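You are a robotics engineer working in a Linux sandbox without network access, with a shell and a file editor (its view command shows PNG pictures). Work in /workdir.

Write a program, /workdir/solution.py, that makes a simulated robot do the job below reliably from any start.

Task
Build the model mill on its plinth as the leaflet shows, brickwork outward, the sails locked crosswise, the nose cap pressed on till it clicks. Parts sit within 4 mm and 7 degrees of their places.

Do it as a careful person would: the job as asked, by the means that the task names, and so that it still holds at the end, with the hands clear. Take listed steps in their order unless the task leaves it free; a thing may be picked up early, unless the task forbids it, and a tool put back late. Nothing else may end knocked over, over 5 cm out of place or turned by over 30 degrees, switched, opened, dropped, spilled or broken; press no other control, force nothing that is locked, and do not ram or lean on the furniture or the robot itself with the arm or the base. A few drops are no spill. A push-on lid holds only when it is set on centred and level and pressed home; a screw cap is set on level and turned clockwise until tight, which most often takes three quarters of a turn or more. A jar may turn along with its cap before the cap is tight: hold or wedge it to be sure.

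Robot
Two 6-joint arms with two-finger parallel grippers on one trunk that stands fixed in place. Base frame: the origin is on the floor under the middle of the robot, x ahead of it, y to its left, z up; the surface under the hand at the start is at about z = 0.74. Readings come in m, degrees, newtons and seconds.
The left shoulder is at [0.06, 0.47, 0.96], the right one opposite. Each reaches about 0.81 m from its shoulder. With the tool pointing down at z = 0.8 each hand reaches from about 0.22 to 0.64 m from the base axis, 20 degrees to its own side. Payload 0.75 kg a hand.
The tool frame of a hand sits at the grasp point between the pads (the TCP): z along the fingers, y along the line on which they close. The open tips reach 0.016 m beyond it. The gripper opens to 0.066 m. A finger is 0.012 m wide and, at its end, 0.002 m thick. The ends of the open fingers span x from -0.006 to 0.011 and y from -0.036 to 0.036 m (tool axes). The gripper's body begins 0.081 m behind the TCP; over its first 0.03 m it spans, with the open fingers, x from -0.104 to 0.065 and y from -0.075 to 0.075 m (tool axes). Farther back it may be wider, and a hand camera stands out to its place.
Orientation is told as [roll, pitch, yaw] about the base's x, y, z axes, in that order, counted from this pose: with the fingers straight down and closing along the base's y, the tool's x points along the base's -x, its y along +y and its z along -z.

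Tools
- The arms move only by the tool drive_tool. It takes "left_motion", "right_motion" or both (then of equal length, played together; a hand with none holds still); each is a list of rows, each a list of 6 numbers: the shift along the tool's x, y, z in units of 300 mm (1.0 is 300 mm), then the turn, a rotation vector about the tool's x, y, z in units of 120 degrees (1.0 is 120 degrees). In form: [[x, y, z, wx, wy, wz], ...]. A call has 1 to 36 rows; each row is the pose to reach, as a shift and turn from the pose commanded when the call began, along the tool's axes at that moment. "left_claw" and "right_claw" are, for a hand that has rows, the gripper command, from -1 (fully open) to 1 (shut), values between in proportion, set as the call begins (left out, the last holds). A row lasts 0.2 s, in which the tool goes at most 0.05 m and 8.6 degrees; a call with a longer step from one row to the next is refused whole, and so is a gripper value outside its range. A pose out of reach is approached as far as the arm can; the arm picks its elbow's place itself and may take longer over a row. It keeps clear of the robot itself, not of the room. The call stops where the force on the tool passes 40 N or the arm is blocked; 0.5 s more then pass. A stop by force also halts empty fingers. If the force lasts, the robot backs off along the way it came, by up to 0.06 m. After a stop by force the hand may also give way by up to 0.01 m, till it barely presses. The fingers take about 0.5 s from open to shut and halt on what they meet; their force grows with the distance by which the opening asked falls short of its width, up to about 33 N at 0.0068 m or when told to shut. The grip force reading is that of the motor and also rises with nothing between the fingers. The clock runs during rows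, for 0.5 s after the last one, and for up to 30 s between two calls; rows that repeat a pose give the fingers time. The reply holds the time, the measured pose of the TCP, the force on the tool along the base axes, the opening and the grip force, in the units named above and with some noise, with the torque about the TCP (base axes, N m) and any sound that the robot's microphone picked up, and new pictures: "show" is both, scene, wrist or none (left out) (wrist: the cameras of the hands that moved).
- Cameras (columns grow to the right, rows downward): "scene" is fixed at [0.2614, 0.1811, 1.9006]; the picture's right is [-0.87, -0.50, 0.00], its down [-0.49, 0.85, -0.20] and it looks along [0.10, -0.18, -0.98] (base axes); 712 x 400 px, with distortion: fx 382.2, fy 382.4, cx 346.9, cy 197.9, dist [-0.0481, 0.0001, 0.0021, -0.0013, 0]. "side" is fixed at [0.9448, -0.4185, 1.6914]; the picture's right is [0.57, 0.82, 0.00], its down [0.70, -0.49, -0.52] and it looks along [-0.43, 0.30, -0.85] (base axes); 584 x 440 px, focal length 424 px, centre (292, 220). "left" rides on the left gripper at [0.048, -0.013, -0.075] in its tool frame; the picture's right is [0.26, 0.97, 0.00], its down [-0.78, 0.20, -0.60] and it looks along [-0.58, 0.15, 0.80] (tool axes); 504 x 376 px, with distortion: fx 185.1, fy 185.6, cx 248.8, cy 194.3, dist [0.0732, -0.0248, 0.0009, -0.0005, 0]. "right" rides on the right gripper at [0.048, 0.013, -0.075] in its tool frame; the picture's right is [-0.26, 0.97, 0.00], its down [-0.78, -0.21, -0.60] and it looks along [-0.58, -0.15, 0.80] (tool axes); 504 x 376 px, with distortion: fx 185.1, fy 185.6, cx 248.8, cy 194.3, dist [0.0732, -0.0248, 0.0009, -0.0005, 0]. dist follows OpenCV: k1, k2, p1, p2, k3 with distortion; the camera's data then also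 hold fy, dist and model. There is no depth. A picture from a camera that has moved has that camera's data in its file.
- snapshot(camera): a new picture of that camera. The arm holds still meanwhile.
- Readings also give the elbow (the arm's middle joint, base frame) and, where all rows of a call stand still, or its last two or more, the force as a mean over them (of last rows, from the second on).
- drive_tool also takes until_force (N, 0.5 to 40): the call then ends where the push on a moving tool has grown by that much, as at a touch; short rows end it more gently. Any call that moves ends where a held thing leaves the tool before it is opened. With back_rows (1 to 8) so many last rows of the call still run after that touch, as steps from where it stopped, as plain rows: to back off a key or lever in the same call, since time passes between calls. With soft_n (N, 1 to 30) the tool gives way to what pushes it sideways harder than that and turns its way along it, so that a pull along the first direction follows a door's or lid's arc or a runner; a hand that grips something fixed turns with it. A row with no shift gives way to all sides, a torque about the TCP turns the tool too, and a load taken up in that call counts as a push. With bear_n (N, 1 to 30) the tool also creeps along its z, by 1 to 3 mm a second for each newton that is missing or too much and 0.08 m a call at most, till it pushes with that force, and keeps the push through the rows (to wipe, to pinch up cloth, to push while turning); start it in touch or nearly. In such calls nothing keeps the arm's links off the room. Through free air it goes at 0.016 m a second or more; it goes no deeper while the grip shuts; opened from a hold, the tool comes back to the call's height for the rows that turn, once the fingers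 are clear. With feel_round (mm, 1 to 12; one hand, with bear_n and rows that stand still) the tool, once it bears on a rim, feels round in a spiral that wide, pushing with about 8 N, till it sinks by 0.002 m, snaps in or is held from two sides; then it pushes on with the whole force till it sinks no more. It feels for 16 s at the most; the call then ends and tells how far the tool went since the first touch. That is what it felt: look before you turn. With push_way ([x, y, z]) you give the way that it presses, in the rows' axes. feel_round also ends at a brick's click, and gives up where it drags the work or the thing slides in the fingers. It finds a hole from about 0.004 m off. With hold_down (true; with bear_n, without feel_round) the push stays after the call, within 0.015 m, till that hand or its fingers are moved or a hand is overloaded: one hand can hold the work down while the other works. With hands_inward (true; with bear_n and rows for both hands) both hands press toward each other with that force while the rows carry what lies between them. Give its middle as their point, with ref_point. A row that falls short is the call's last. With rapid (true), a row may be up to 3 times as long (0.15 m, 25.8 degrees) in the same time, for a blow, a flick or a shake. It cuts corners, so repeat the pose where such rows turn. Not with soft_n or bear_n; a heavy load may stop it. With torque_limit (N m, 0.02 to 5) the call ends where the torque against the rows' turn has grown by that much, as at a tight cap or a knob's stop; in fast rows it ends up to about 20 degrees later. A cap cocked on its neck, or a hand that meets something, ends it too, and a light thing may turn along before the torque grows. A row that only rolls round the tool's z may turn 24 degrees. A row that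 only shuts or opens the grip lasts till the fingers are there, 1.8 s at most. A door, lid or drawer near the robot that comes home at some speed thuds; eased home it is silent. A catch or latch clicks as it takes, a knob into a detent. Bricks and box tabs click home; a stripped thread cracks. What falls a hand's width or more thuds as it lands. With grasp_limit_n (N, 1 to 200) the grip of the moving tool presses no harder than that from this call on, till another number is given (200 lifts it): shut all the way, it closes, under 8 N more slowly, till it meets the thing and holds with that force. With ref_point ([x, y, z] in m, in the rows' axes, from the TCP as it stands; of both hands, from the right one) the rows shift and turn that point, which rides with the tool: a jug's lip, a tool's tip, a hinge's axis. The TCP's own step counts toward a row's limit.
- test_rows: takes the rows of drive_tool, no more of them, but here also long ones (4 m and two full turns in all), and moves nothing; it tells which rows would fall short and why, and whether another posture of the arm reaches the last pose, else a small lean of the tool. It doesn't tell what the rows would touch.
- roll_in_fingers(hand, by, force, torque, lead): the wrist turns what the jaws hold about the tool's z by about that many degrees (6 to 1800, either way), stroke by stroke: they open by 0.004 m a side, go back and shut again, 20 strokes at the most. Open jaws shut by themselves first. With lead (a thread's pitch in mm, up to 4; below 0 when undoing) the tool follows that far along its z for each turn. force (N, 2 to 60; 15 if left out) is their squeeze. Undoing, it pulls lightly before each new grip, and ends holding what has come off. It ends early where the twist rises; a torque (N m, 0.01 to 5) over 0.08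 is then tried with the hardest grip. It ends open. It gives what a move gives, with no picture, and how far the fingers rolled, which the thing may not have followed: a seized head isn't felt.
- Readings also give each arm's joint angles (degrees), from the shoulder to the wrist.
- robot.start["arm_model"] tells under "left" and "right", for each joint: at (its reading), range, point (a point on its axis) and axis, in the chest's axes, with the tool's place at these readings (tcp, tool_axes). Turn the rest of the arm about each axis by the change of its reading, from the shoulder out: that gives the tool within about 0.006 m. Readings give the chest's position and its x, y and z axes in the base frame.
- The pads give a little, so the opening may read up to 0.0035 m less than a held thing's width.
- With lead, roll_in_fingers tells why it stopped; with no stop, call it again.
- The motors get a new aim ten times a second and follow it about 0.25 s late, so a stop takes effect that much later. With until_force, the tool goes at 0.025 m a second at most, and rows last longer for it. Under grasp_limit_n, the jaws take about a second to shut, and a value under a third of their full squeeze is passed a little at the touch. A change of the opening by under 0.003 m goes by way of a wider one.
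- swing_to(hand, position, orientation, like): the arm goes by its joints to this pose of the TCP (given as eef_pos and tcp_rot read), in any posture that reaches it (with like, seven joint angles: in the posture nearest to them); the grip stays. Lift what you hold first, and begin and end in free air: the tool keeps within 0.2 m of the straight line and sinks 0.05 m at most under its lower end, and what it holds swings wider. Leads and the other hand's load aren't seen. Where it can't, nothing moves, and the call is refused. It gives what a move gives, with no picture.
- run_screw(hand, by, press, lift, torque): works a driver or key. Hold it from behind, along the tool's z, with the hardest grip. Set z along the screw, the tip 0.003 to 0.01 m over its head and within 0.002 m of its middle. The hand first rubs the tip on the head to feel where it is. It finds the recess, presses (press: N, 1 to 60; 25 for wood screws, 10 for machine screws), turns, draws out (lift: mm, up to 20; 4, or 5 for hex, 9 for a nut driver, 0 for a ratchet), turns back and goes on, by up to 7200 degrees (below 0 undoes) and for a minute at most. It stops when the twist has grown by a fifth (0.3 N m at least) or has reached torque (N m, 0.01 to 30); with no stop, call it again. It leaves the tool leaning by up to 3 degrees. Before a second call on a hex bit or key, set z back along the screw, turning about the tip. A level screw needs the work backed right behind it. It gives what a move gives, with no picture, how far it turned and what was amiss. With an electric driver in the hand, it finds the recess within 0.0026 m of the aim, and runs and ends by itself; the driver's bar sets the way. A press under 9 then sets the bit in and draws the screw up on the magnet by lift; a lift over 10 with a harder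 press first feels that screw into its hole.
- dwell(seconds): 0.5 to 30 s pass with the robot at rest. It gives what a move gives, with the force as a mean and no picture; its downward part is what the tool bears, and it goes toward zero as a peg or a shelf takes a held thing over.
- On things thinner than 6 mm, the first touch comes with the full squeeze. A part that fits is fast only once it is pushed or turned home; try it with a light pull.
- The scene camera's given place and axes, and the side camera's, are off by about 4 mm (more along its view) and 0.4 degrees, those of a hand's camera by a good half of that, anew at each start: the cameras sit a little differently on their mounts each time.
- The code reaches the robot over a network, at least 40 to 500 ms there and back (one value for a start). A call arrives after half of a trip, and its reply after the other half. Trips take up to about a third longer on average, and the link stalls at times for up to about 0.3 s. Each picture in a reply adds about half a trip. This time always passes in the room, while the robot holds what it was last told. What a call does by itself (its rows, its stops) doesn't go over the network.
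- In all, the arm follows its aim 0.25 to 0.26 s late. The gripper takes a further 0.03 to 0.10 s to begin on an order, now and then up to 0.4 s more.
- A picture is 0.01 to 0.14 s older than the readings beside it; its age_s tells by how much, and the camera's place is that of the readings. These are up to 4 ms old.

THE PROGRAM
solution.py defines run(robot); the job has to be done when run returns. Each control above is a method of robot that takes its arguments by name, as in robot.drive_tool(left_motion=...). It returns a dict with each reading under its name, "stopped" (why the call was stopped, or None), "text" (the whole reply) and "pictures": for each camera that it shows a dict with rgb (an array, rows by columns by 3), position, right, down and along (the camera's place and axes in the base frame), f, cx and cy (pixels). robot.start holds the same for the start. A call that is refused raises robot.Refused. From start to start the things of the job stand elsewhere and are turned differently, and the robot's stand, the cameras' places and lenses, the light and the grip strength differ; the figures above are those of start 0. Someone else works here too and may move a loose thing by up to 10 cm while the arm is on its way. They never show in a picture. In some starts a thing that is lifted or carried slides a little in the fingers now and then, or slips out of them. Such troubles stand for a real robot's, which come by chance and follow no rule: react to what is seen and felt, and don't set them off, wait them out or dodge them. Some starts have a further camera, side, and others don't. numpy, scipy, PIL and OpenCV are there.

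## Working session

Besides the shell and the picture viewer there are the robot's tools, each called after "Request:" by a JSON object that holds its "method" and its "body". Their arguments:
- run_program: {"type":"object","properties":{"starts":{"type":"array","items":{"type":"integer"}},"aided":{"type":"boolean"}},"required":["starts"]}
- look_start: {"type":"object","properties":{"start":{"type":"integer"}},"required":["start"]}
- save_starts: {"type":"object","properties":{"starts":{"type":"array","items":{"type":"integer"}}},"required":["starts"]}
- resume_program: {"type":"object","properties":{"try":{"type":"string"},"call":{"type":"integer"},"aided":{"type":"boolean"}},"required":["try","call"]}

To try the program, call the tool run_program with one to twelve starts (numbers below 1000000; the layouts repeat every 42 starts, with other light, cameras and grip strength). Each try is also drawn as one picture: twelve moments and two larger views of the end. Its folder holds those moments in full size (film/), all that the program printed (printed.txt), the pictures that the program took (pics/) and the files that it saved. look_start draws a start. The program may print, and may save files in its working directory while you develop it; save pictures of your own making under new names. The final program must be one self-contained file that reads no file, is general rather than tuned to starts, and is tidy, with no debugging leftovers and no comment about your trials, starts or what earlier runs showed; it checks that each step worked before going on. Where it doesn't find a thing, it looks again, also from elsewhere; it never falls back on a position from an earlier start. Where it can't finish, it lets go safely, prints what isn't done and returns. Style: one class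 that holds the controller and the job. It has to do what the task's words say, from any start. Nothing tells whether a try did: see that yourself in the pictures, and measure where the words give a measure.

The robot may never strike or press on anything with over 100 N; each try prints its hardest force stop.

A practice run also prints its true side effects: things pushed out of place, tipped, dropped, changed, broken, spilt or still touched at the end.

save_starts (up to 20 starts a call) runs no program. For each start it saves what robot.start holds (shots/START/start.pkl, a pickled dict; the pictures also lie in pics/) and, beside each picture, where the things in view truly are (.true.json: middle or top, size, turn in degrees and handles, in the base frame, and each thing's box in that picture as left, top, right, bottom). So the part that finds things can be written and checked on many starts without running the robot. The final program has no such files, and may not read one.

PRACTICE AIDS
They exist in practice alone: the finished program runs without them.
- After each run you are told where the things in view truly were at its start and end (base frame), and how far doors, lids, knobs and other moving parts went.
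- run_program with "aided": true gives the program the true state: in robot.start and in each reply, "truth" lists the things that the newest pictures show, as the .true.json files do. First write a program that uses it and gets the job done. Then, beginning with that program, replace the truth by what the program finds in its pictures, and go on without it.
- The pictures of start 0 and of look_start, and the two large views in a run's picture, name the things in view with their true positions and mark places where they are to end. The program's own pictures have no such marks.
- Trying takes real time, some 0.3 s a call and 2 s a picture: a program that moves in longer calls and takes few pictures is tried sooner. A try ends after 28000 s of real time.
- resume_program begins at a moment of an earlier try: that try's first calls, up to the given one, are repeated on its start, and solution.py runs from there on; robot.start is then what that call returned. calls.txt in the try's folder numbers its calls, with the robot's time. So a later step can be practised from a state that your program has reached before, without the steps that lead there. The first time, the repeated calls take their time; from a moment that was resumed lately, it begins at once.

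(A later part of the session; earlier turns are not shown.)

Request:
{"method": "run_program", "body": {"starts": [78,120,79,121,205,247]}}

```text
start 78: the program ran to its end; ended at 254 s after 119 calls; force stops 0; side effects: none; picture: runs/027_start78/film.png
truly, at the start (base frame, m): door wall middle [0.37, 0.315, 0.782], turned -30.0 degrees; window wall middle [0.37, 0.215, 0.782], turned -30.0 degrees; window wall middle [0.37, 0.265, 0.782], turned -30.0 degrees; window wall middle [0.37, 0.365, 0.782], turned -30.0 degrees; doorstep block middle [0.288, 0.443, 0.754], turned -60.0 degrees; gallery deck middle [0.452, 0.504, 0.763], turned 109.0 degrees; gallery railing middle [0.38, -0.205, 0.768], turned 0.0 degrees; gallery railing middle [0.38, -0.25, 0.768], turned 0.0 degrees; gallery railing middle [0.38, -0.295, 0.768], turned 0.0 degrees; gallery railing middle [0.38, -0.34, 0.768], turned 0.0 degrees; wide storey middle [0.59, 0.21, 0.778], turned -90.0 degrees; medium storey middle [0.36, -0.077, 0.778], turned -141.0 degrees; narrow storey middle [0.489, 0.17, 0.778], turned 69.0 degrees; mill head middle [0.509, -0.1, 0.767], turned -90.0 degrees; mill roof middle [0.613, 0.061, 0.77], turned 67.0 degrees; mill fantail middle [0.61, 0.005, 0.775], turned -90.0 degrees
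truly, at the end (base frame, m): door wall middle [0.37, 0.315, 0.782], turned -30.0 degrees; window wall middle [0.37, 0.215, 0.782], turned -30.0 degrees; window wall middle [0.37, 0.265, 0.782], turned -30.0 degrees; window wall middle [0.37, 0.365, 0.782], turned -30.0 degrees; doorstep block middle [0.288, 0.443, 0.754], turned -60.0 degrees; gallery deck middle [0.452, 0.504, 0.763], turned 109.0 degrees; gallery railing middle [0.38, -0.205, 0.768], turned 0.0 degrees; gallery railing middle [0.38, -0.25, 0.768], turned 0.0 degrees; gallery railing middle [0.38, -0.295, 0.768], turned 0.0 degrees; gallery railing middle [0.38, -0.34, 0.768], turned 0.0 degrees; wide storey middle [0.59, 0.21, 0.778], turned -90.0 degrees; medium storey middle [0.36, -0.077, 0.778], turned -141.0 degrees; narrow storey middle [0.489, 0.17, 0.778], turned 69.0 degrees; mill head middle [0.509, -0.1, 0.767], turned -90.0 degrees; mill roof middle [0.491, 0.397, 0.77], turned -135.0 degrees; mill fantail middle [0.524, -0.259, 0.753], turned -117.0 degrees

start 120: the program ran to its end; ended at 249 s after 122 calls; force stops 0; side effects: none; picture: runs/027_start120/film.png
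truly, at the start (base frame, m): door wall middle [0.37, 0.315, 0.782], turned -30.0 degrees; window wall middle [0.37, 0.215, 0.782], turned -30.0 degrees; window wall middle [0.37, 0.265, 0.782], turned -30.0 degrees; window wall middle [0.37, 0.365, 0.782], turned -30.0 degrees; doorstep block middle [0.288, 0.443, 0.754], turned -60.0 degrees; gallery deck middle [0.452, 0.504, 0.763], turned 109.0 degrees; gallery railing middle [0.38, -0.205, 0.768], turned 0.0 degrees; gallery railing middle [0.38, -0.25, 0.768], turned 0.0 degrees; gallery railing middle [0.38, -0.295, 0.768], turned 0.0 degrees; gallery railing middle [0.38, -0.34, 0.768], turned 0.0 degrees; wide storey middle [0.59, 0.21, 0.778], turned -90.0 degrees; medium storey middle [0.36, -0.077, 0.778], turned -141.0 degrees; narrow storey middle [0.489, 0.17, 0.778], turned 69.0 degrees; mill head middle [0.509, -0.1, 0.767], turned -90.0 degrees; mill roof middle [0.613, 0.061, 0.77], turned 67.0 degrees; mill fantail middle [0.61, 0.005, 0.775], turned -90.0 degrees
truly, at the end (base frame, m): door wall middle [0.37, 0.315, 0.782], turned -30.0 degrees; window wall middle [0.37, 0.215, 0.782], turned -30.0 degrees; window wall middle [0.37, 0.265, 0.782], turned -30.0 degrees; window wall middle [0.37, 0.365, 0.782], turned -30.0 degrees; doorstep block middle [0.288, 0.443, 0.754], turned -60.0 degrees; gallery deck middle [0.452, 0.504, 0.763], turned 109.0 degrees; gallery railing middle [0.38, -0.205, 0.768], turned 0.0 degrees; gallery railing middle [0.38, -0.25, 0.768], turned 0.0 degrees; gallery railing middle [0.38, -0.295, 0.768], turned 0.0 degrees; gallery railing middle [0.38, -0.34, 0.768], turned 0.0 degrees; wide storey middle [0.59, 0.21, 0.778], turned -90.0 degrees; medium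 storey middle [0.36, -0.077, 0.778], turned -141.0 degrees; narrow storey middle [0.489, 0.17, 0.778], turned 69.0 degrees; mill head middle [0.509, -0.1, 0.767], turned -90.0 degrees; mill roof middle [0.462, 0.351, 0.77], turned -121.0 degrees; mill fantail middle [0.571, -0.305, 0.753], turned -126.0 degrees

start 79: the program ran to its end; ended at 328 s after 125 calls; force stops 0; side effects: none; picture: runs/027_start79/film.png
truly, at the start (base frame, m): door wall middle [0.42, 0.265, 0.782], turned -30.0 degrees; window wall middle [0.42, 0.165, 0.782], turned -30.0 degrees; window wall middle [0.42, 0.215, 0.782], turned -30.0 degrees; window wall middle [0.42, 0.315, 0.782], turned -30.0 degrees; doorstep block middle [0.373, 0.451, 0.752], turned 22.0 degrees; gallery deck middle [0.596, 0.341, 0.768], turned 66.0 degrees; gallery railing middle [0.43, -0.255, 0.768], turned 0.0 degrees; gallery railing middle [0.43, -0.3, 0.768], turned 0.0 degrees; gallery railing middle [0.43, -0.345, 0.768], turned 0.0 degrees; gallery railing middle [0.43, -0.39, 0.768], turned 0.0 degrees; wide storey middle [0.585, 0.145, 0.778], turned -139.0 degrees; medium storey middle [0.417, -0.089, 0.778], turned -11.0 degrees; narrow storey middle [0.495, 0.179, 0.778], turned -16.0 degrees; mill head middle [0.559, -0.15, 0.767], turned -90.0 degrees; mill roof middle [0.653, 0.015, 0.771], turned -83.0 degrees; mill fantail middle [0.66, -0.045, 0.775], turned -90.0 degrees
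truly, at the end (base frame, m): door wall middle [0.42, 0.265, 0.782], turned -30.0 degrees; window wall middle [0.42, 0.165, 0.782], turned -30.0 degrees; window wall middle [0.42, 0.215, 0.782], turned -30.0 degrees; window wall middle [0.42, 0.315, 0.782], turned -30.0 degrees; doorstep block middle [0.373, 0.451, 0.752], turned 22.0 degrees; gallery deck middle [0.596, 0.341, 0.768], turned 66.0 degrees; gallery railing middle [0.43, -0.255, 0.768], turned 0.0 degrees; gallery railing middle [0.43, -0.3, 0.768], turned 0.0 degrees; gallery railing middle [0.43, -0.345, 0.768], turned 0.0 degrees; gallery railing middle [0.43, -0.39, 0.768], turned 0.0 degrees; wide storey middle [0.585, 0.145, 0.778], turned -139.0 degrees; medium storey middle [0.417, -0.089, 0.778], turned -11.0 degrees; narrow storey middle [0.495, 0.179, 0.778], turned -16.0 degrees; mill head middle [0.559, -0.15, 0.767], turned -90.0 degrees; mill roof middle [0.67, 0.005, 0.77], turned -69.0 degrees; mill fantail middle [0.411, 0.093, 0.753], turned 150.0 degrees

start 121: the program ran to its end; ended at 613 s after 213 calls; force stops 0; side effects: none; picture: runs/027_start121/film.png
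truly, at the start (base frame, m): door wall middle [0.42, 0.265, 0.782], turned -30.0 degrees; window wall middle [0.42, 0.165, 0.782], turned -30.0 degrees; window wall middle [0.42, 0.215, 0.782], turned -30.0 degrees; window wall middle [0.42, 0.315, 0.782], turned -30.0 degrees; doorstep block middle [0.373, 0.451, 0.752], turned 22.0 degrees; gallery deck middle [0.596, 0.341, 0.768], turned 66.0 degrees; gallery railing middle [0.43, -0.255, 0.768], turned 0.0 degrees; gallery railing middle [0.43, -0.3, 0.768], turned 0.0 degrees; gallery railing middle [0.43, -0.345, 0.768], turned 0.0 degrees; gallery railing middle [0.43, -0.39, 0.768], turned 0.0 degrees; wide storey middle [0.585, 0.145, 0.778], turned -139.0 degrees; medium storey middle [0.417, -0.089, 0.778], turned -11.0 degrees; narrow storey middle [0.495, 0.179, 0.778], turned -16.0 degrees; mill head middle [0.559, -0.15, 0.767], turned -90.0 degrees; mill roof middle [0.653, 0.015, 0.771], turned -83.0 degrees; mill fantail middle [0.66, -0.045, 0.775], turned -90.0 degrees
truly, at the end (base frame, m): door wall middle [0.42, 0.265, 0.782], turned -30.0 degrees; window wall middle [0.42, 0.165, 0.782], turned -30.0 degrees; window wall middle [0.42, 0.215, 0.782], turned -30.0 degrees; window wall middle [0.42, 0.315, 0.782], turned -30.0 degrees; doorstep block middle [0.373, 0.451, 0.752], turned 22.0 degrees; gallery deck middle [0.596, 0.341, 0.768], turned 66.0 degrees; gallery railing middle [0.43, -0.255, 0.768], turned 0.0 degrees; gallery railing middle [0.43, -0.3, 0.768], turned 0.0 degrees; gallery railing middle [0.43, -0.345, 0.768], turned 0.0 degrees; gallery railing middle [0.43, -0.39, 0.768], turned 0.0 degrees; wide storey middle [0.585, 0.145, 0.778], turned -139.0 degrees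; medium storey middle [0.417, -0.089, 0.778], turned -11.0 degrees; narrow storey middle [0.495, 0.179, 0.778], turned -16.0 degrees; mill head middle [0.559, -0.15, 0.767], turned -90.0 degrees; mill roof middle [0.659, -0.006, 0.77], turned -80.0 degrees; mill fantail middle [0.411, 0.095, 0.753], turned 150.0 degrees

start 205: the program ran to its end; ended at 340 s after 136 calls; force stops 0; side effects: none; picture: runs/027_start205/film.png
truly, at the start (base frame, m): door wall middle [0.42, 0.265, 0.782], turned -30.0 degrees; window wall middle [0.42, 0.165, 0.782], turned -30.0 degrees; window wall middle [0.42, 0.215, 0.782], turned -30.0 degrees; window wall middle [0.42, 0.315, 0.782], turned -30.0 degrees; doorstep block middle [0.373, 0.451, 0.752], turned 22.0 degrees; gallery deck middle [0.596, 0.341, 0.768], turned 66.0 degrees; gallery railing middle [0.43, -0.255, 0.768], turned 0.0 degrees; gallery railing middle [0.43, -0.3, 0.768], turned 0.0 degrees; gallery railing middle [0.43, -0.345, 0.768], turned 0.0 degrees; gallery railing middle [0.43, -0.39, 0.768], turned 0.0 degrees; wide storey middle [0.585, 0.145, 0.778], turned -139.0 degrees; medium storey middle [0.417, -0.089, 0.778], turned -11.0 degrees; narrow storey middle [0.495, 0.179, 0.778], turned -16.0 degrees; mill head middle [0.559, -0.15, 0.767], turned -90.0 degrees; mill roof middle [0.653, 0.015, 0.771], turned -83.0 degrees; mill fantail middle [0.66, -0.045, 0.775], turned -90.0 degrees
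truly, at the end (base frame, m): door wall middle [0.42, 0.265, 0.782], turned -30.0 degrees; window wall middle [0.42, 0.165, 0.782], turned -30.0 degrees; window wall middle [0.42, 0.215, 0.782], turned -30.0 degrees; window wall middle [0.42, 0.315, 0.782], turned -30.0 degrees; doorstep block middle [0.373, 0.451, 0.752], turned 22.0 degrees; gallery deck middle [0.596, 0.341, 0.768], turned 66.0 degrees; gallery railing middle [0.43, -0.255, 0.768], turned 0.0 degrees; gallery railing middle [0.43, -0.3, 0.768], turned 0.0 degrees; gallery railing middle [0.43, -0.345, 0.768], turned 0.0 degrees; gallery railing middle [0.43, -0.39, 0.768], turned 0.0 degrees; wide storey middle [0.585, 0.145, 0.778], turned -139.0 degrees; medium storey middle [0.417, -0.089, 0.778], turned -11.0 degrees; narrow storey middle [0.495, 0.179, 0.778], turned -16.0 degrees; mill head middle [0.559, -0.15, 0.767], turned -90.0 degrees; mill roof middle [0.665, 0.014, 0.771], turned -51.0 degrees; mill fantail middle [0.41, 0.094, 0.753], turned 149.0 degrees

start 247: the program ran to its end; ended at 522 s after 205 calls; force stops 0; side effects: none; picture: runs/027_start247/film.png
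truly, at the start (base frame, m): door wall middle [0.42, 0.265, 0.782], turned -30.0 degrees; window wall middle [0.42, 0.165, 0.782], turned -30.0 degrees; window wall middle [0.42, 0.215, 0.782], turned -30.0 degrees; window wall middle [0.42, 0.315, 0.782], turned -30.0 degrees; doorstep block middle [0.373, 0.451, 0.752], turned 22.0 degrees; gallery deck middle [0.596, 0.341, 0.768], turned 66.0 degrees; gallery railing middle [0.43, -0.255, 0.768], turned 0.0 degrees; gallery railing middle [0.43, -0.3, 0.768], turned 0.0 degrees; gallery railing middle [0.43, -0.345, 0.768], turned 0.0 degrees; gallery railing middle [0.43, -0.39, 0.768], turned 0.0 degrees; wide storey middle [0.585, 0.145, 0.778], turned -139.0 degrees; medium storey middle [0.417, -0.089, 0.778], turned -11.0 degrees; narrow storey middle [0.495, 0.179, 0.778], turned -16.0 degrees; mill head middle [0.559, -0.15, 0.767], turned -90.0 degrees; mill roof middle [0.653, 0.015, 0.771], turned -83.0 degrees; mill fantail middle [0.66, -0.045, 0.775], turned -90.0 degrees
truly, at the end (base frame, m): door wall middle [0.42, 0.265, 0.782], turned -30.0 degrees; window wall middle [0.42, 0.165, 0.782], turned -30.0 degrees; window wall middle [0.42, 0.215, 0.782], turned -30.0 degrees; window wall middle [0.42, 0.315, 0.782], turned -30.0 degrees; doorstep block middle [0.373, 0.451, 0.752], turned 22.0 degrees; gallery deck middle [0.596, 0.341, 0.768], turned 66.0 degrees; gallery railing middle [0.43, -0.255, 0.768], turned 0.0 degrees; gallery railing middle [0.43, -0.3, 0.768], turned 0.0 degrees; gallery railing middle [0.43, -0.345, 0.768], turned 0.0 degrees; gallery railing middle [0.43, -0.39, 0.768], turned 0.0 degrees; wide storey middle [0.585, 0.145, 0.778], turned -139.0 degrees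; medium storey middle [0.417, -0.089, 0.778], turned -11.0 degrees; narrow storey middle [0.495, 0.179, 0.778], turned -16.0 degrees; mill head middle [0.559, -0.15, 0.767], turned -90.0 degrees; mill roof middle [0.663, -0.006, 0.77], turned -83.0 degrees; mill fantail middle [0.41, 0.095, 0.753], turned 150.0 degrees
```

```bash
cd /workdir; for s in 78 120 79 121 205 247; do echo "== $s"; sed -n '/SURVEY/,$p' runs/027_start$s/log.txt | grep -vE "look |drawn|fantail|SURVEY|nudges" | cut -c1-150 | sed 's/^\[\([0-9]*\) [^]]*\]/\1/' | tail -n +3; done
```

```text
== 78
96  inspect roof 0.87 [0.1 -0.0 0.1 -0.9 -0.3 0.1] at [138.1 15.5 18.9] up [0.0 0.5 0.9] az -22
96  take left roof cost 18.8 w 43 slant 0 at [0.0 3.5 9.7] dir [0.5 -0.4 -0.8]
111  took gap 42.4 42.4 [-0.4 -0.0 -0.5 -0.2 -0.0 -0.3]
111  change lay [16.3 351.3 11.2] up [0.0 0.0 1.0]
119 END 0 plinth 250
== 120
96  inspect roof 0.78 [-0.3 0.4 0.1 0.9 0.2 0.1] at [138.1 15.1 18.9] up [-0.0 -0.5 0.9] az 157
96  take left roof cost 18.9 w 43 slant 0 at [0.0 -3.5 9.7] dir [-0.5 0.4 -0.8]
114  took gap 42.2 42.2 [0.7 -0.1 0.3 -0.4 -0.1 -0.3]
114  change lay [-15.9 302.5 12.1] up [0.0 -0.5 0.8]
122 END 0 plinth 252
== 79
94  inspect roof 0.78 [0.0 -0.0 -0.2 0.5 0.1 -0.1] at [128.3 19.7 19.4] up [0.0 0.0 1.0] az 7
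94  nudge left at [-36.2 29.2 5.4] by [23.9 -16.3 0.0] [24.8 14.8] [2.6 -9.2 0.4 0.0 1.3 28.8]
117  inspect roof 0.79 [16.0 -12.3 -0.3 -3.0 0.2 14.5] at [145.4 10.1 19.0] up [-0.0 -0.0 1.0] az 21
117 TROUBLE no grasp was found for the roof pick_up
121  inspect roof 0.80 [-0.4 -0.1 0.7 0.2 -0.0 -0.0] at [145.1 9.9 19.5] up [-0.0 -0.0 1.0] az 21
121 TROUBLE no grasp was found for the roof pick_up
125  inspect roof 0.76 [0.0 -0.2 -0.0 -0.6 0.2 -0.1] at [145.3 10.0 19.0] up [-0.0 -0.0 1.0] az 21
125 TROUBLE no grasp was found for the roof pick_up
125 END 0 plinth 590
== 121
128  inspect roof 0.73 [0.2 -0.3 -0.4 -0.3 0.2 -0.1] at [128.6 19.7 19.2] up [0.0 0.0 1.0] az 7
128  nudge left at [-22.0 35.5 3.5] by [10.1 -23.3 -0.0] [27.9 16.7] [2.3 -8.7 0.3 0.1 0.9 29.5]
146  inspect roof 0.75 [6.5 -11.2 -0.4 -2.3 0.3 11.0] at [136.2 9.2 18.9] up [0.0 -0.0 1.0] az 18
146 TROUBLE no grasp was found for the roof pick_up
150  inspect roof 0.72 [-0.1 0.0 0.4 -0.1 -0.0 0.1] at [136.1 9.1 19.0] up [0.0 -0.0 1.0] az 18
150  nudge left at [-7.2 30.2 7.1] by [-7.0 -16.6 0.0] [30.8 29.2] [0.6 -5.0 -0.1 0.1 -0.2 12.7]
169  inspect roof 0.75 [0.1 -7.7 -0.7 -0.4 -0.6 8.0] at [138.6 1.5 18.8] up [0.0 -0.0 1.0] az 26
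169 TROUBLE no grasp was found for the roof pick_up
173  inspect roof 0.78 [0.4 -0.2 0.0 -0.3 0.0 0.3] at [138.6 1.4 19.6] up [0.0 -0.0 1.0] az 26
173  nudge right at [-2.4 -35.2 15.1] by [-33.2 45.5 -0.0] [34.9 27.5] [3.9 7.9 0.1 -0.2 1.1 -54.9]
194  inspect roof 0.82 [-3.6 2.5 0.1 -5.7 -40.8 159.2] at [134.6 -1.5 18.6] up [-0.0 -0.5 0.9] az -170
194 TROUBLE no grasp was found for the roof pick_up
199  inspect dark sail 0.35 [0.0 0.0 0.0 0.0 0.0 0.0] at [204.3 -265.2 0.3] up [0.0 -0.0 1.0] az -5
199  search dark sail
209  found 0.84 [284.7 -290.9 -0.5] up [-0.0 0.0 1.0] az -5
213  inspect dark sail 0.80 [-0.1 -0.2 0.2 -0.4 0.0 0.0] at [285.4 -291.3 0.8] up [0.0 -0.0 1.0] az -5
213 END 0 plinth 574
== 205
99  inspect roof 0.79 [-0.0 0.1 -0.0 -0.1 0.1 -0.1] at [128.2 19.8 19.7] up [0.0 0.0 1.0] az 7
99  nudge right at [-31.9 -19.8 12.1] by [28.4 -14.0 -0.0] [18.4 17.8] [8.2 2.0 -0.1 0.1 1.2 29.7]
125  inspect roof 0.68 [11.3 -1.7 0.2 1.1 1.3 32.7] at [139.7 19.3 19.8] up [0.0 0.1 1.0] az 39
125 TROUBLE no grasp was found for the roof pick_up
130  inspect roof 0.74 [-0.0 -0.2 -0.3 0.0 -0.1 0.2] at [140.0 19.0 19.6] up [0.0 0.1 1.0] az 39
130 TROUBLE no grasp was found for the roof pick_up
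136  inspect roof 0.75 [0.2 -0.3 -0.6 -0.0 -0.4 0.0] at [140.2 19.2 19.0] up [0.0 0.1 1.0] az 39
136 TROUBLE no grasp was found for the roof pick_up
136 END 0 plinth 589
== 247
101  inspect roof 0.80 [0.1 0.1 -0.3 -0.2 -0.0 0.1] at [128.2 19.6 19.4] up [-0.0 -0.0 1.0] az -173
101  nudge left at [-21.8 29.2 8.2] by [10.3 -14.2 -0.0] [24.4 19.1] [-0.8 5.2 0.2 -0.0 -0.7 15.3]
118  inspect roof 0.77 [-5.0 6.3 0.3 0.0 2.6 -170.5] at [134.1 14.3 19.6] up [0.0 0.0 1.0] az 16
118  nudge left at [-10.7 24.7 14.5] by [1.8 -17.8 -0.0] [30.4 26.9] [1.1 -6.3 0.0 0.1 0.1 20.1]
135  inspect roof 0.85 [0.4 -6.3 0.1 -0.5 45.1 -172.1] at [137.7 4.1 18.6] up [-0.0 -0.5 0.9] az -162
135  nudge right at [-12.8 -41.8 10.7] by [-10.1 28.1 0.0] [26.8 25.1] [-5.7 -2.9 -1.7 -0.0 -7.4 13.2]
158  inspect roof 0.73 [-1.6 -4.0 -2.0 0.1 14.1 -24.8] at [135.9 9.5 19.1] up [-0.0 -0.5 0.9] az 170
158  nudge left at [-12.4 34.3 14.1] by [-0.7 -20.3 0.0] [33.0 26.2] [1.2 6.1 3.5 -0.0 -15.0 26.3]
178  inspect roof 0.76 [-3.5 7.7 4.9 0.3 -7.3 13.0] at [139.1 -0.7 19.4] up [0.0 -0.5 0.9] az -175
178 TROUBLE no grasp was found for the roof pick_up
183  inspect roof 0.88 [0.0 -0.2 -0.2 -0.4 0.0 0.0] at [138.9 -0.4 18.9] up [0.0 -0.5 0.9] az -175
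183 TROUBLE no grasp was found for the roof pick_up
188  inspect roof 0.80 [-0.5 -0.0 -1.0 -0.2 0.5 -0.2] at [139.7 0.3 17.7] up [-0.0 -0.5 0.9] az -176
188  nudge left at [-8.7 31.2 16.0] by [-9.7 -12.8 0.0] [33.0 33.0] [0.8 1.4 0.8 -0.1 -4.4 7.3]
205  inspect roof 0.89 [0.5 0.2 -0.1 -0.2 -0.9 1.7] at [138.5 -0.9 18.8] up [-0.0 -0.5 0.9] az -173
205 TROUBLE no grasp was found for the roof pick_up
205 END 0 plinth 596
```

```bash
cd /workdir; ls; wc -l src/*.py; cat mk.py; ls runs | tail -20
```

```text
dev
ed.py
mk.py
pics
runs
shots
solution.py
src
start0
tmp
   300 src/a_geometry.py
   195 src/b_models.py
   217 src/c_pictures.py
   235 src/d_arm.py
   281 src/e_estimate.py
   225 src/f_motion.py
   240 src/g_search.py
   228 src/h_plan.py
   248 src/i_handling.py
   279 src/j_job.py
     4 src/z_end.py
  2452 total
import sys,glob
def source(final=False):
    P=[open(f).read().strip('\n') for f in sorted(glob.glob('/workdir/src/*.py'))]
    s=''.join(('\n\n' if p.startswith(' ') else '\n\n\n')*(i>0)+p for i,p in enumerate(P))+'\n'
    return ''.join(l for l in s.splitlines(True) if not(final and '# DEV' in l))
if __name__=='__main__':
    a=sys.argv[1:]
    s=source(not a)+''.join(open(f'/workdir/dev/{n}.py').read() for n in (['harness']+a if a else []))
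    open('/workdir/solution.py','w').write(s);compile(s,'s','exec');print(len(s.splitlines()),'lines')
024_start45
024_start74
026_start126
026_start128
026_start136
026_start138
026_start144
026_start151
026_start153
026_start160
026_start162
026_start163
026_start164
026_start165
027_start120
027_start121
027_start205
027_start247
027_start78
027_start79
```

```bash
cd /workdir; cat src/h_plan.py
```

```text
    # ------------------------------------------------------------ planning

    def step_named(self, name):
        return next(step for step in self.steps if step.name == name)

    def seat(self, step):
        """Where the step's part belongs; the light sail goes crosswise to the dark one, however that has turned."""
        base = self.where(self.built[step.base]) if step.base in self.built else self.seat(self.step_named(step.base))
        seat = base @ step.seat
        if step.name == "light sail" and "dark sail" in self.built:
            return frames_of(seat[:3, 3], -self.built["dark sail"].value[:3, 0], seat[:3, 2])
        return seat

    def drawn_place(self, step):
        """Where the leaflet has the step's part, whatever play there is in the parts below."""
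        return (self.plinth.value if step.base == "plinth" else self.drawn_place(self.step_named(step.base))) @ step.seat

    def depth_in(self, step, thing):
        """How far the thing has entered the step's seat; nought if it is elsewhere."""
        x, y, z = carry(inverse(self.seat(step)), self.middle(thing)) - thing.model.centre
        return max(thing.model.entry - z, 0) * (np.hypot(x, y) < 6 * MM and z > -5 * MM)

    def threaded(self, thing):
        """Whether the thing stays on the shaft by itself."""
        if "head" not in self.built:
            return False
        x, y, z = carry(inverse(self.built["head"].value) @ self.where(thing), thing.model.balance) - SHAFT_TIP
        return np.hypot(y, z) < 6 * MM and (3 * MM < x < 60 * MM or self.clicked and thing is self.parts[-1])

    def open_steps(self, thing):
        """The steps whose seats are ready for the thing."""
        return [step for step in self.steps if step.model is thing.model and step.base in self.built and step.name not in self.built]

    def way_out(self, thing):
        """The shift that frees a part from where it lies, or from a seat in which it sits amiss.
        Nothing is drawn off the shaft, for the mill would come along."""
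        for step in self.open_steps(thing):
            if self.depth_in(step, thing):
                return self.seat(step)[:3, 2] * (self.depth_in(step, thing) + HOVER) * (not self.threaded(thing))
        return Z * LIFT

    def reach_costs(self, arm, thing, tools, widths, way):
        """The cost of having the hand on the thing at these poses, with room to back off and to shift the given way."""
        postures = self.postures(arm, np.array([tools, tools @ pose(-Z * STANDOFF), shifted(tools, way / 2), shifted(tools, way)]))
        costs = posture_cost(postures).max(0) + 0.4 * (1 + tools[..., 2, 2]) + 0.2 * np.abs(postures[0, ..., 3])
        fine = np.isfinite(costs) & (np.ptp(postures, axis=0).max(-1) < 50 * DEG)
        costs[~fine] = np.inf
        costs += self.failures * self.random.random(costs.shape)
        if fine.any():
            balls = self.arm_balls(arm, postures[:, fine], opening(np.broadcast_to(widths, fine.shape)[fine]))
            costs[fine] += crowding(self.clearance(balls[..., None, :], [thing], 24 * MM), balls).max(0)
        return costs

    def seating_costs(self, arm, step, thing, tools, widths):
        seat = self.seat(step)
        return self.reach_costs(arm, thing, seat @ thing.model.likenesses[:, None] @ tools, widths, seat[:3, 2] * (thing.model.entry + HOVER))

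    def costs_to_go(self, step, thing, changes, parking=False):
        """For each arm and grasp, the cost of seating the thing with at most so many changes of grasp."""
        model, grasps = thing.model, grasps_of(thing.model)
        costs = np.array([self.seating_costs(arm, step, thing, grasps.tools, grasps.widths).min(0) for arm in self.arms])
        costs += grasps.costs
        if changes and grasps.passing is None:
            grasps.passing = np.array([passing_costs(model, *grasp).min(0) for grasp in zip(grasps.tools, grasps.widths)])
            grasps.down, grasps.up = (next(laying_costs(model, grasps.tools, grasps.widths, down)) for down in (True, False))
        for _ in range(changes):
            by_laying = (grasps.down.min(1) + (grasps.up.min(1) + costs.min(0)).min(1, keepdims=True)).min(0)
            costs = np.minimum(np.minimum(costs, by_laying), (grasps.passing + costs[::-1, None]).min(2))
        return np.array([by_laying] * 2) if parking else costs

    def cheapest_pick(self, things, to_go):
        """The best way to take up one of the like things: cost, thing, arm and grasp (tool's pose, width, slant)."""
        likenesses, grasps = things[0].model.likenesses, grasps_of(things[0].model)
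        best = np.inf, None, None, None
        for (how, extras), thing, (arm, more) in itertools.product(zip(MAKESHIFTS, grasps.extras), things, zip(self.arms, to_go)):
            costs = extras + grasps.costs + more
            worth = costs < best[0]
            if worth.any():
                tools, widths = makeshift(likenesses[:, None] @ grasps.tools, grasps.widths, *how)[:, worth], grasps.widths[worth]
                costs = costs[worth] + self.reach_costs(arm, thing, self.where(thing) @ tools, widths, self.way_out(thing))
                index = np.unravel_index(costs.argmin(), costs.shape)
                if costs[index] < best[0]:
                    best = costs[index], thing, arm, (tools[index], widths[index[1]], how[0])
        return best

    def possible_nudges(self, arm, thing):
        """Level pushes with the fingertips: their costs, and the tool's poses and shifts in the part's axes.
        They are drawn by chance, in each round near those of the last that the arm can make."""
        model, frame = thing.model, thing.value
        tools = frames_of(model.centre, Y, (unit(self.middle(thing) - arm.shoulder) - 0.7 * Z) @ frame[:3, :3])[None] @ pose(-PINCH)
        for scatters, length in [((0.6, 9, 0.3), 0), ((0.4, 0.2, 0.05), 0)] + [((0.25, 0.15, 0.05), share) for share in (0.3, 0.6, 1, 1)]:
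            *noise, ways = self.random.normal(size=(4, 10000, 3)) * np.reshape([*scatters, 1], (4, 1, 1))
            _, across, along, at = self.random.choice(tools, 10000)[:, :3].transpose(2, 0, 1)
            tools = frames_of(at + noise[0] * model.radius, across + noise[1], along + noise[2])
            shifts = unit(np.cross(frame[2, :3], ways))
            if length:
                before, after = (room_to(model, shifted(tools, shifts * way), opening(0)) for way in (0, 10 * MM))
                tools, shifts = (rows[(before > 2.5 * MM) & (after < -MM)] for rows in (tools, shifts))
            shifts = shifts * self.random.uniform(15, 60, (len(shifts), 1)) * MM * length
            costs = self.reach_costs(arm, thing, frame @ tools, 0, shifts @ frame[:3, :3].T)
            costs, tools, shifts = (rows[costs < 12][:200] for rows in (costs, tools, shifts))
            if not len(costs):
                break
        return costs, tools, shifts

    def cheapest_nudge(self, thing):
        """The push that brings a part nearest to a pose in which it can be taken, if any helps: arm, tool's pose and shift."""
        model, frame, grasps, middle = thing.model, thing.value, grasps_of(thing.model), self.middle(thing)

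        def are_clear(frames):
            return self.clearance(np.insert(carry_each(frames, model.skin), 3, 0, -1), [thing]) > -2.5 * MM

        def taking_cost(goal):
            tools = goal @ model.likenesses[:, None] @ grasps.tools
            return min((self.reach_costs(arm, thing, tools, grasps.widths, Z * LIFT) + grasps.costs).min() for arm in self.arms)

        def remoteness(frames):
            misses = carry_each(frames, model.corners)[..., None, :, :] - carry_each(goals, model.corners)
            return (np.linalg.norm(misses, axis=-1).mean(-1) / MM + goal_costs).min(-1)

        moves = self.random.normal(0, spread(15 * (X + Y), 50 * Z), (400, 6))
        goals = np.array([pose(middle + move[:3], move[3:]) @ shifted(frame, -middle) for move in moves])
        goal_costs = [taking_cost(goal) if clear else np.inf for goal, clear in zip(goals, are_clear(goals))]
        best = remoteness(frame[None])[0], None
        for arm in self.arms if np.isfinite(best[0]) else ():
            costs, tools, shifts = self.possible_nudges(arm, thing)
            if len(costs):
                outcomes = frame @ shoved(model, frame[2, :3], tools, shifts)
                costs = np.where(are_clear(outcomes).all(1), costs / 3 + remoteness(outcomes).mean(1), np.inf)
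                if costs.min() < best[0]:
                    self.nudge_plan = best[0], costs.min(), inverse(frame) @ outcomes[costs.argmin(), 1]  # DEV
                    best = costs.min(), (arm, tools[costs.argmin()], shifts[costs.argmin()])
        return best[1]

    def choose_pick(self, step, things, parking=False):
        best = (np.inf,) if parking else self.cheapest_pick(things, self.costs_to_go(step, things[0], 0))
        if best[0] > PASSING + 2:
            best = self.cheapest_pick(things, self.costs_to_go(step, things[0], 3, parking))
        self.plan_cost = best[0], 0  # DEV
        return best

    @contextlib.contextmanager
    def with_mill_before(self, step, without=()):
        """Plans as if the mill stood as it will when the step's turn comes, and the given things were gone."""
        room, gone = self.room, [thing for thing in without if thing.known]
        self.room = room + [(earlier.model, self.seat(earlier)) for earlier in self.steps[:self.steps.index(step)]]
        for thing in gone:
            thing.known = False
        try:
            yield
        finally:
            self.room = room
            for thing in gone:
                thing.known = True

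    def taking_costs(self, step, thing):
        """The cost of taking the step's part from where it lies, once the earlier parts are out of the way:
        before the mill is begun, and at the part's turn."""
        costs = []
        for stage in (self.steps[0], step):
            with self.with_mill_before(stage, self.parts[:self.steps.index(step)]):
                costs.append(self.cheapest_pick([thing], (0, 0))[0])
        return costs

    def free_spots(self, thing, radius):
        """Places on the mat with so much room round them, the nearer ones first."""
        reach = MAT_HALF - radius - 15 * MM
        spots = carry(self.mat.value, level_grid(*zip(-reach, reach), 15 * MM).reshape(-1, 3))
        patch = level_grid(*[span(2 * radius + 20 * MM)] * 2, 8 * MM).reshape(-1, 3) + Z * 6 * MM
        patch = patch[np.linalg.norm(patch, axis=1) < radius + 12 * MM]
        spots = spots[self.clearance(np.insert(spots[:, None] + patch, 3, 0, 2), [thing]) > 5 * MM]
        chosen = []
        for spot in spots[np.argsort(np.linalg.norm(spots[:, :2] - [0.3, 0], axis=1))]:
            if all(np.linalg.norm(spot - other) > 50 * MM for other in chosen):
                chosen.append(spot)
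        return np.reshape(chosen[:20], (-1, 3))

    def lowest_release(self, thing):
        """For a part that cannot be laid down as it is held: the pose over the mat from which it has least far to fall."""
        arm, corners = thing.holder, np.insert(carry(thing.value, thing.model.corners), 3, 2 * MM, 1)
        tools = centred_at(thing.model, self.free_spots(thing, 35 * MM), ANY_TURNS) @ inverse(thing.value)
        lifts = self.mat.value[2, 3] + MM - (hand_at(tools, opening(arm.width), corners) @ [0, 0, 1, -1]).min(-1)
        tools = shifted(tools, np.outer(lifts, Z))
        costs = 99 + lifts / (3 * MM) + self.reach_costs(arm, thing, tools, arm.width, Z * LIFT)
        for k in np.argsort(costs)[:np.isfinite(costs).sum()]:
            if self.clearance(hand_at(tools[k], arm.width, self.load_balls(arm)), [thing]) > -MM:
                return costs[k], tools[k] @ thing.value, None
        return np.inf, None, None

    def cheapest_change(self, thing, costs, leaving, taking, way):
        """The best of the poses at which one grasp leaves the thing and one of those priced in `costs` takes it:
        cost, pose, and the new grasp."""
        giver, grasps, best = thing.holder, grasps_of(thing.model), (np.inf, None, None)
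        giving = self.reach_costs(giver, thing, leaving @ inverse(thing.value), giver.width, way)
        leaving, taking, giving = leaving[giving < 6], taking[giving < 6], giving[giving < 6]
        for index in zip(*np.unravel_index(np.argsort(costs, None)[:30 * bool(len(giving))], costs.shape)):
            if costs[index] + giving.min() + 1.5 < best[0]:
                tool, width = thing.model.likenesses[index[1]] @ grasps.tools[index[2]], grasps.widths[index[2]]
                both = costs[index] + giving + self.reach_costs(self.arms[index[0]], thing, taking @ tool, width, way)
                if both.min() < best[0]:
                    best = both.min(), leaving[both.argmin()], (tool, width, 0)
        return best

    def choose_change(self, step, thing, parking=False):
        """How to get a better grasp on a held thing: the cost, its pose for the change, and the other hand's
        grasp on it there, or None if it is to be laid down."""
        model, grasps, giver = thing.model, grasps_of(thing.model), thing.holder
        held, to_go = inverse(thing.value), self.costs_to_go(step, thing, 2)[:, None]
        passing, best = passing_costs(model, held, giver.width) + to_go, (np.inf, None, None)
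        passing[self.arms.index(giver)] = np.inf
        if np.isfinite(passing.min()) and not parking:
            frames = centred_at(model, carry(self.mat.value, MEETING_PLACES), ANY_TURNS)
            best = self.cheapest_change(thing, passing, frames, frames, 0 * Z)
        downs, ups = laying_costs(model, held[None], giver.width, True)
        laying = [down.min() + up + grasps.costs + to_go for down, up in zip(downs, grasps.up)]
        for k in np.argsort([costs.min() for costs in laying]):
            if laying[k].min() < best[0]:
                likeness, spots, rest = downs[k].argmin(), self.free_spots(thing, model.radius), model.rests[k]
                flat, tilted = (rest @ tilt @ model.likenesses[likeness, :3, :3]
                                for tilt in (np.eye(3), turn_onto(ups[k, likeness, 0], rest[2])))
                hand = (hand_at(shifted(held, -model.centre), opening(giver.width)) @ np.r_[tilted[2], -1]).min()
                low, high = (-((model.corners - model.centre) @ turn[2]).min() for turn in (flat, tilted))
                high = np.clip(MM - hand, high, high + LET_FALL + 2 * MM)
                leaving = centred_at(model, spots + Z * high, spins(24)[:, :3, :3] @ tilted)
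                taking = centred_at(model, spots + Z * (low + 2 * MM), spins(24)[:, :3, :3] @ flat)
                cost, frame, _ = self.cheapest_change(thing, laying[k], leaving, taking, Z * LIFT)
                best = min(best, (cost, frame, None), key=lambda choice: choice[0])
        return best if np.isfinite(best[0]) else self.lowest_release(thing)
```

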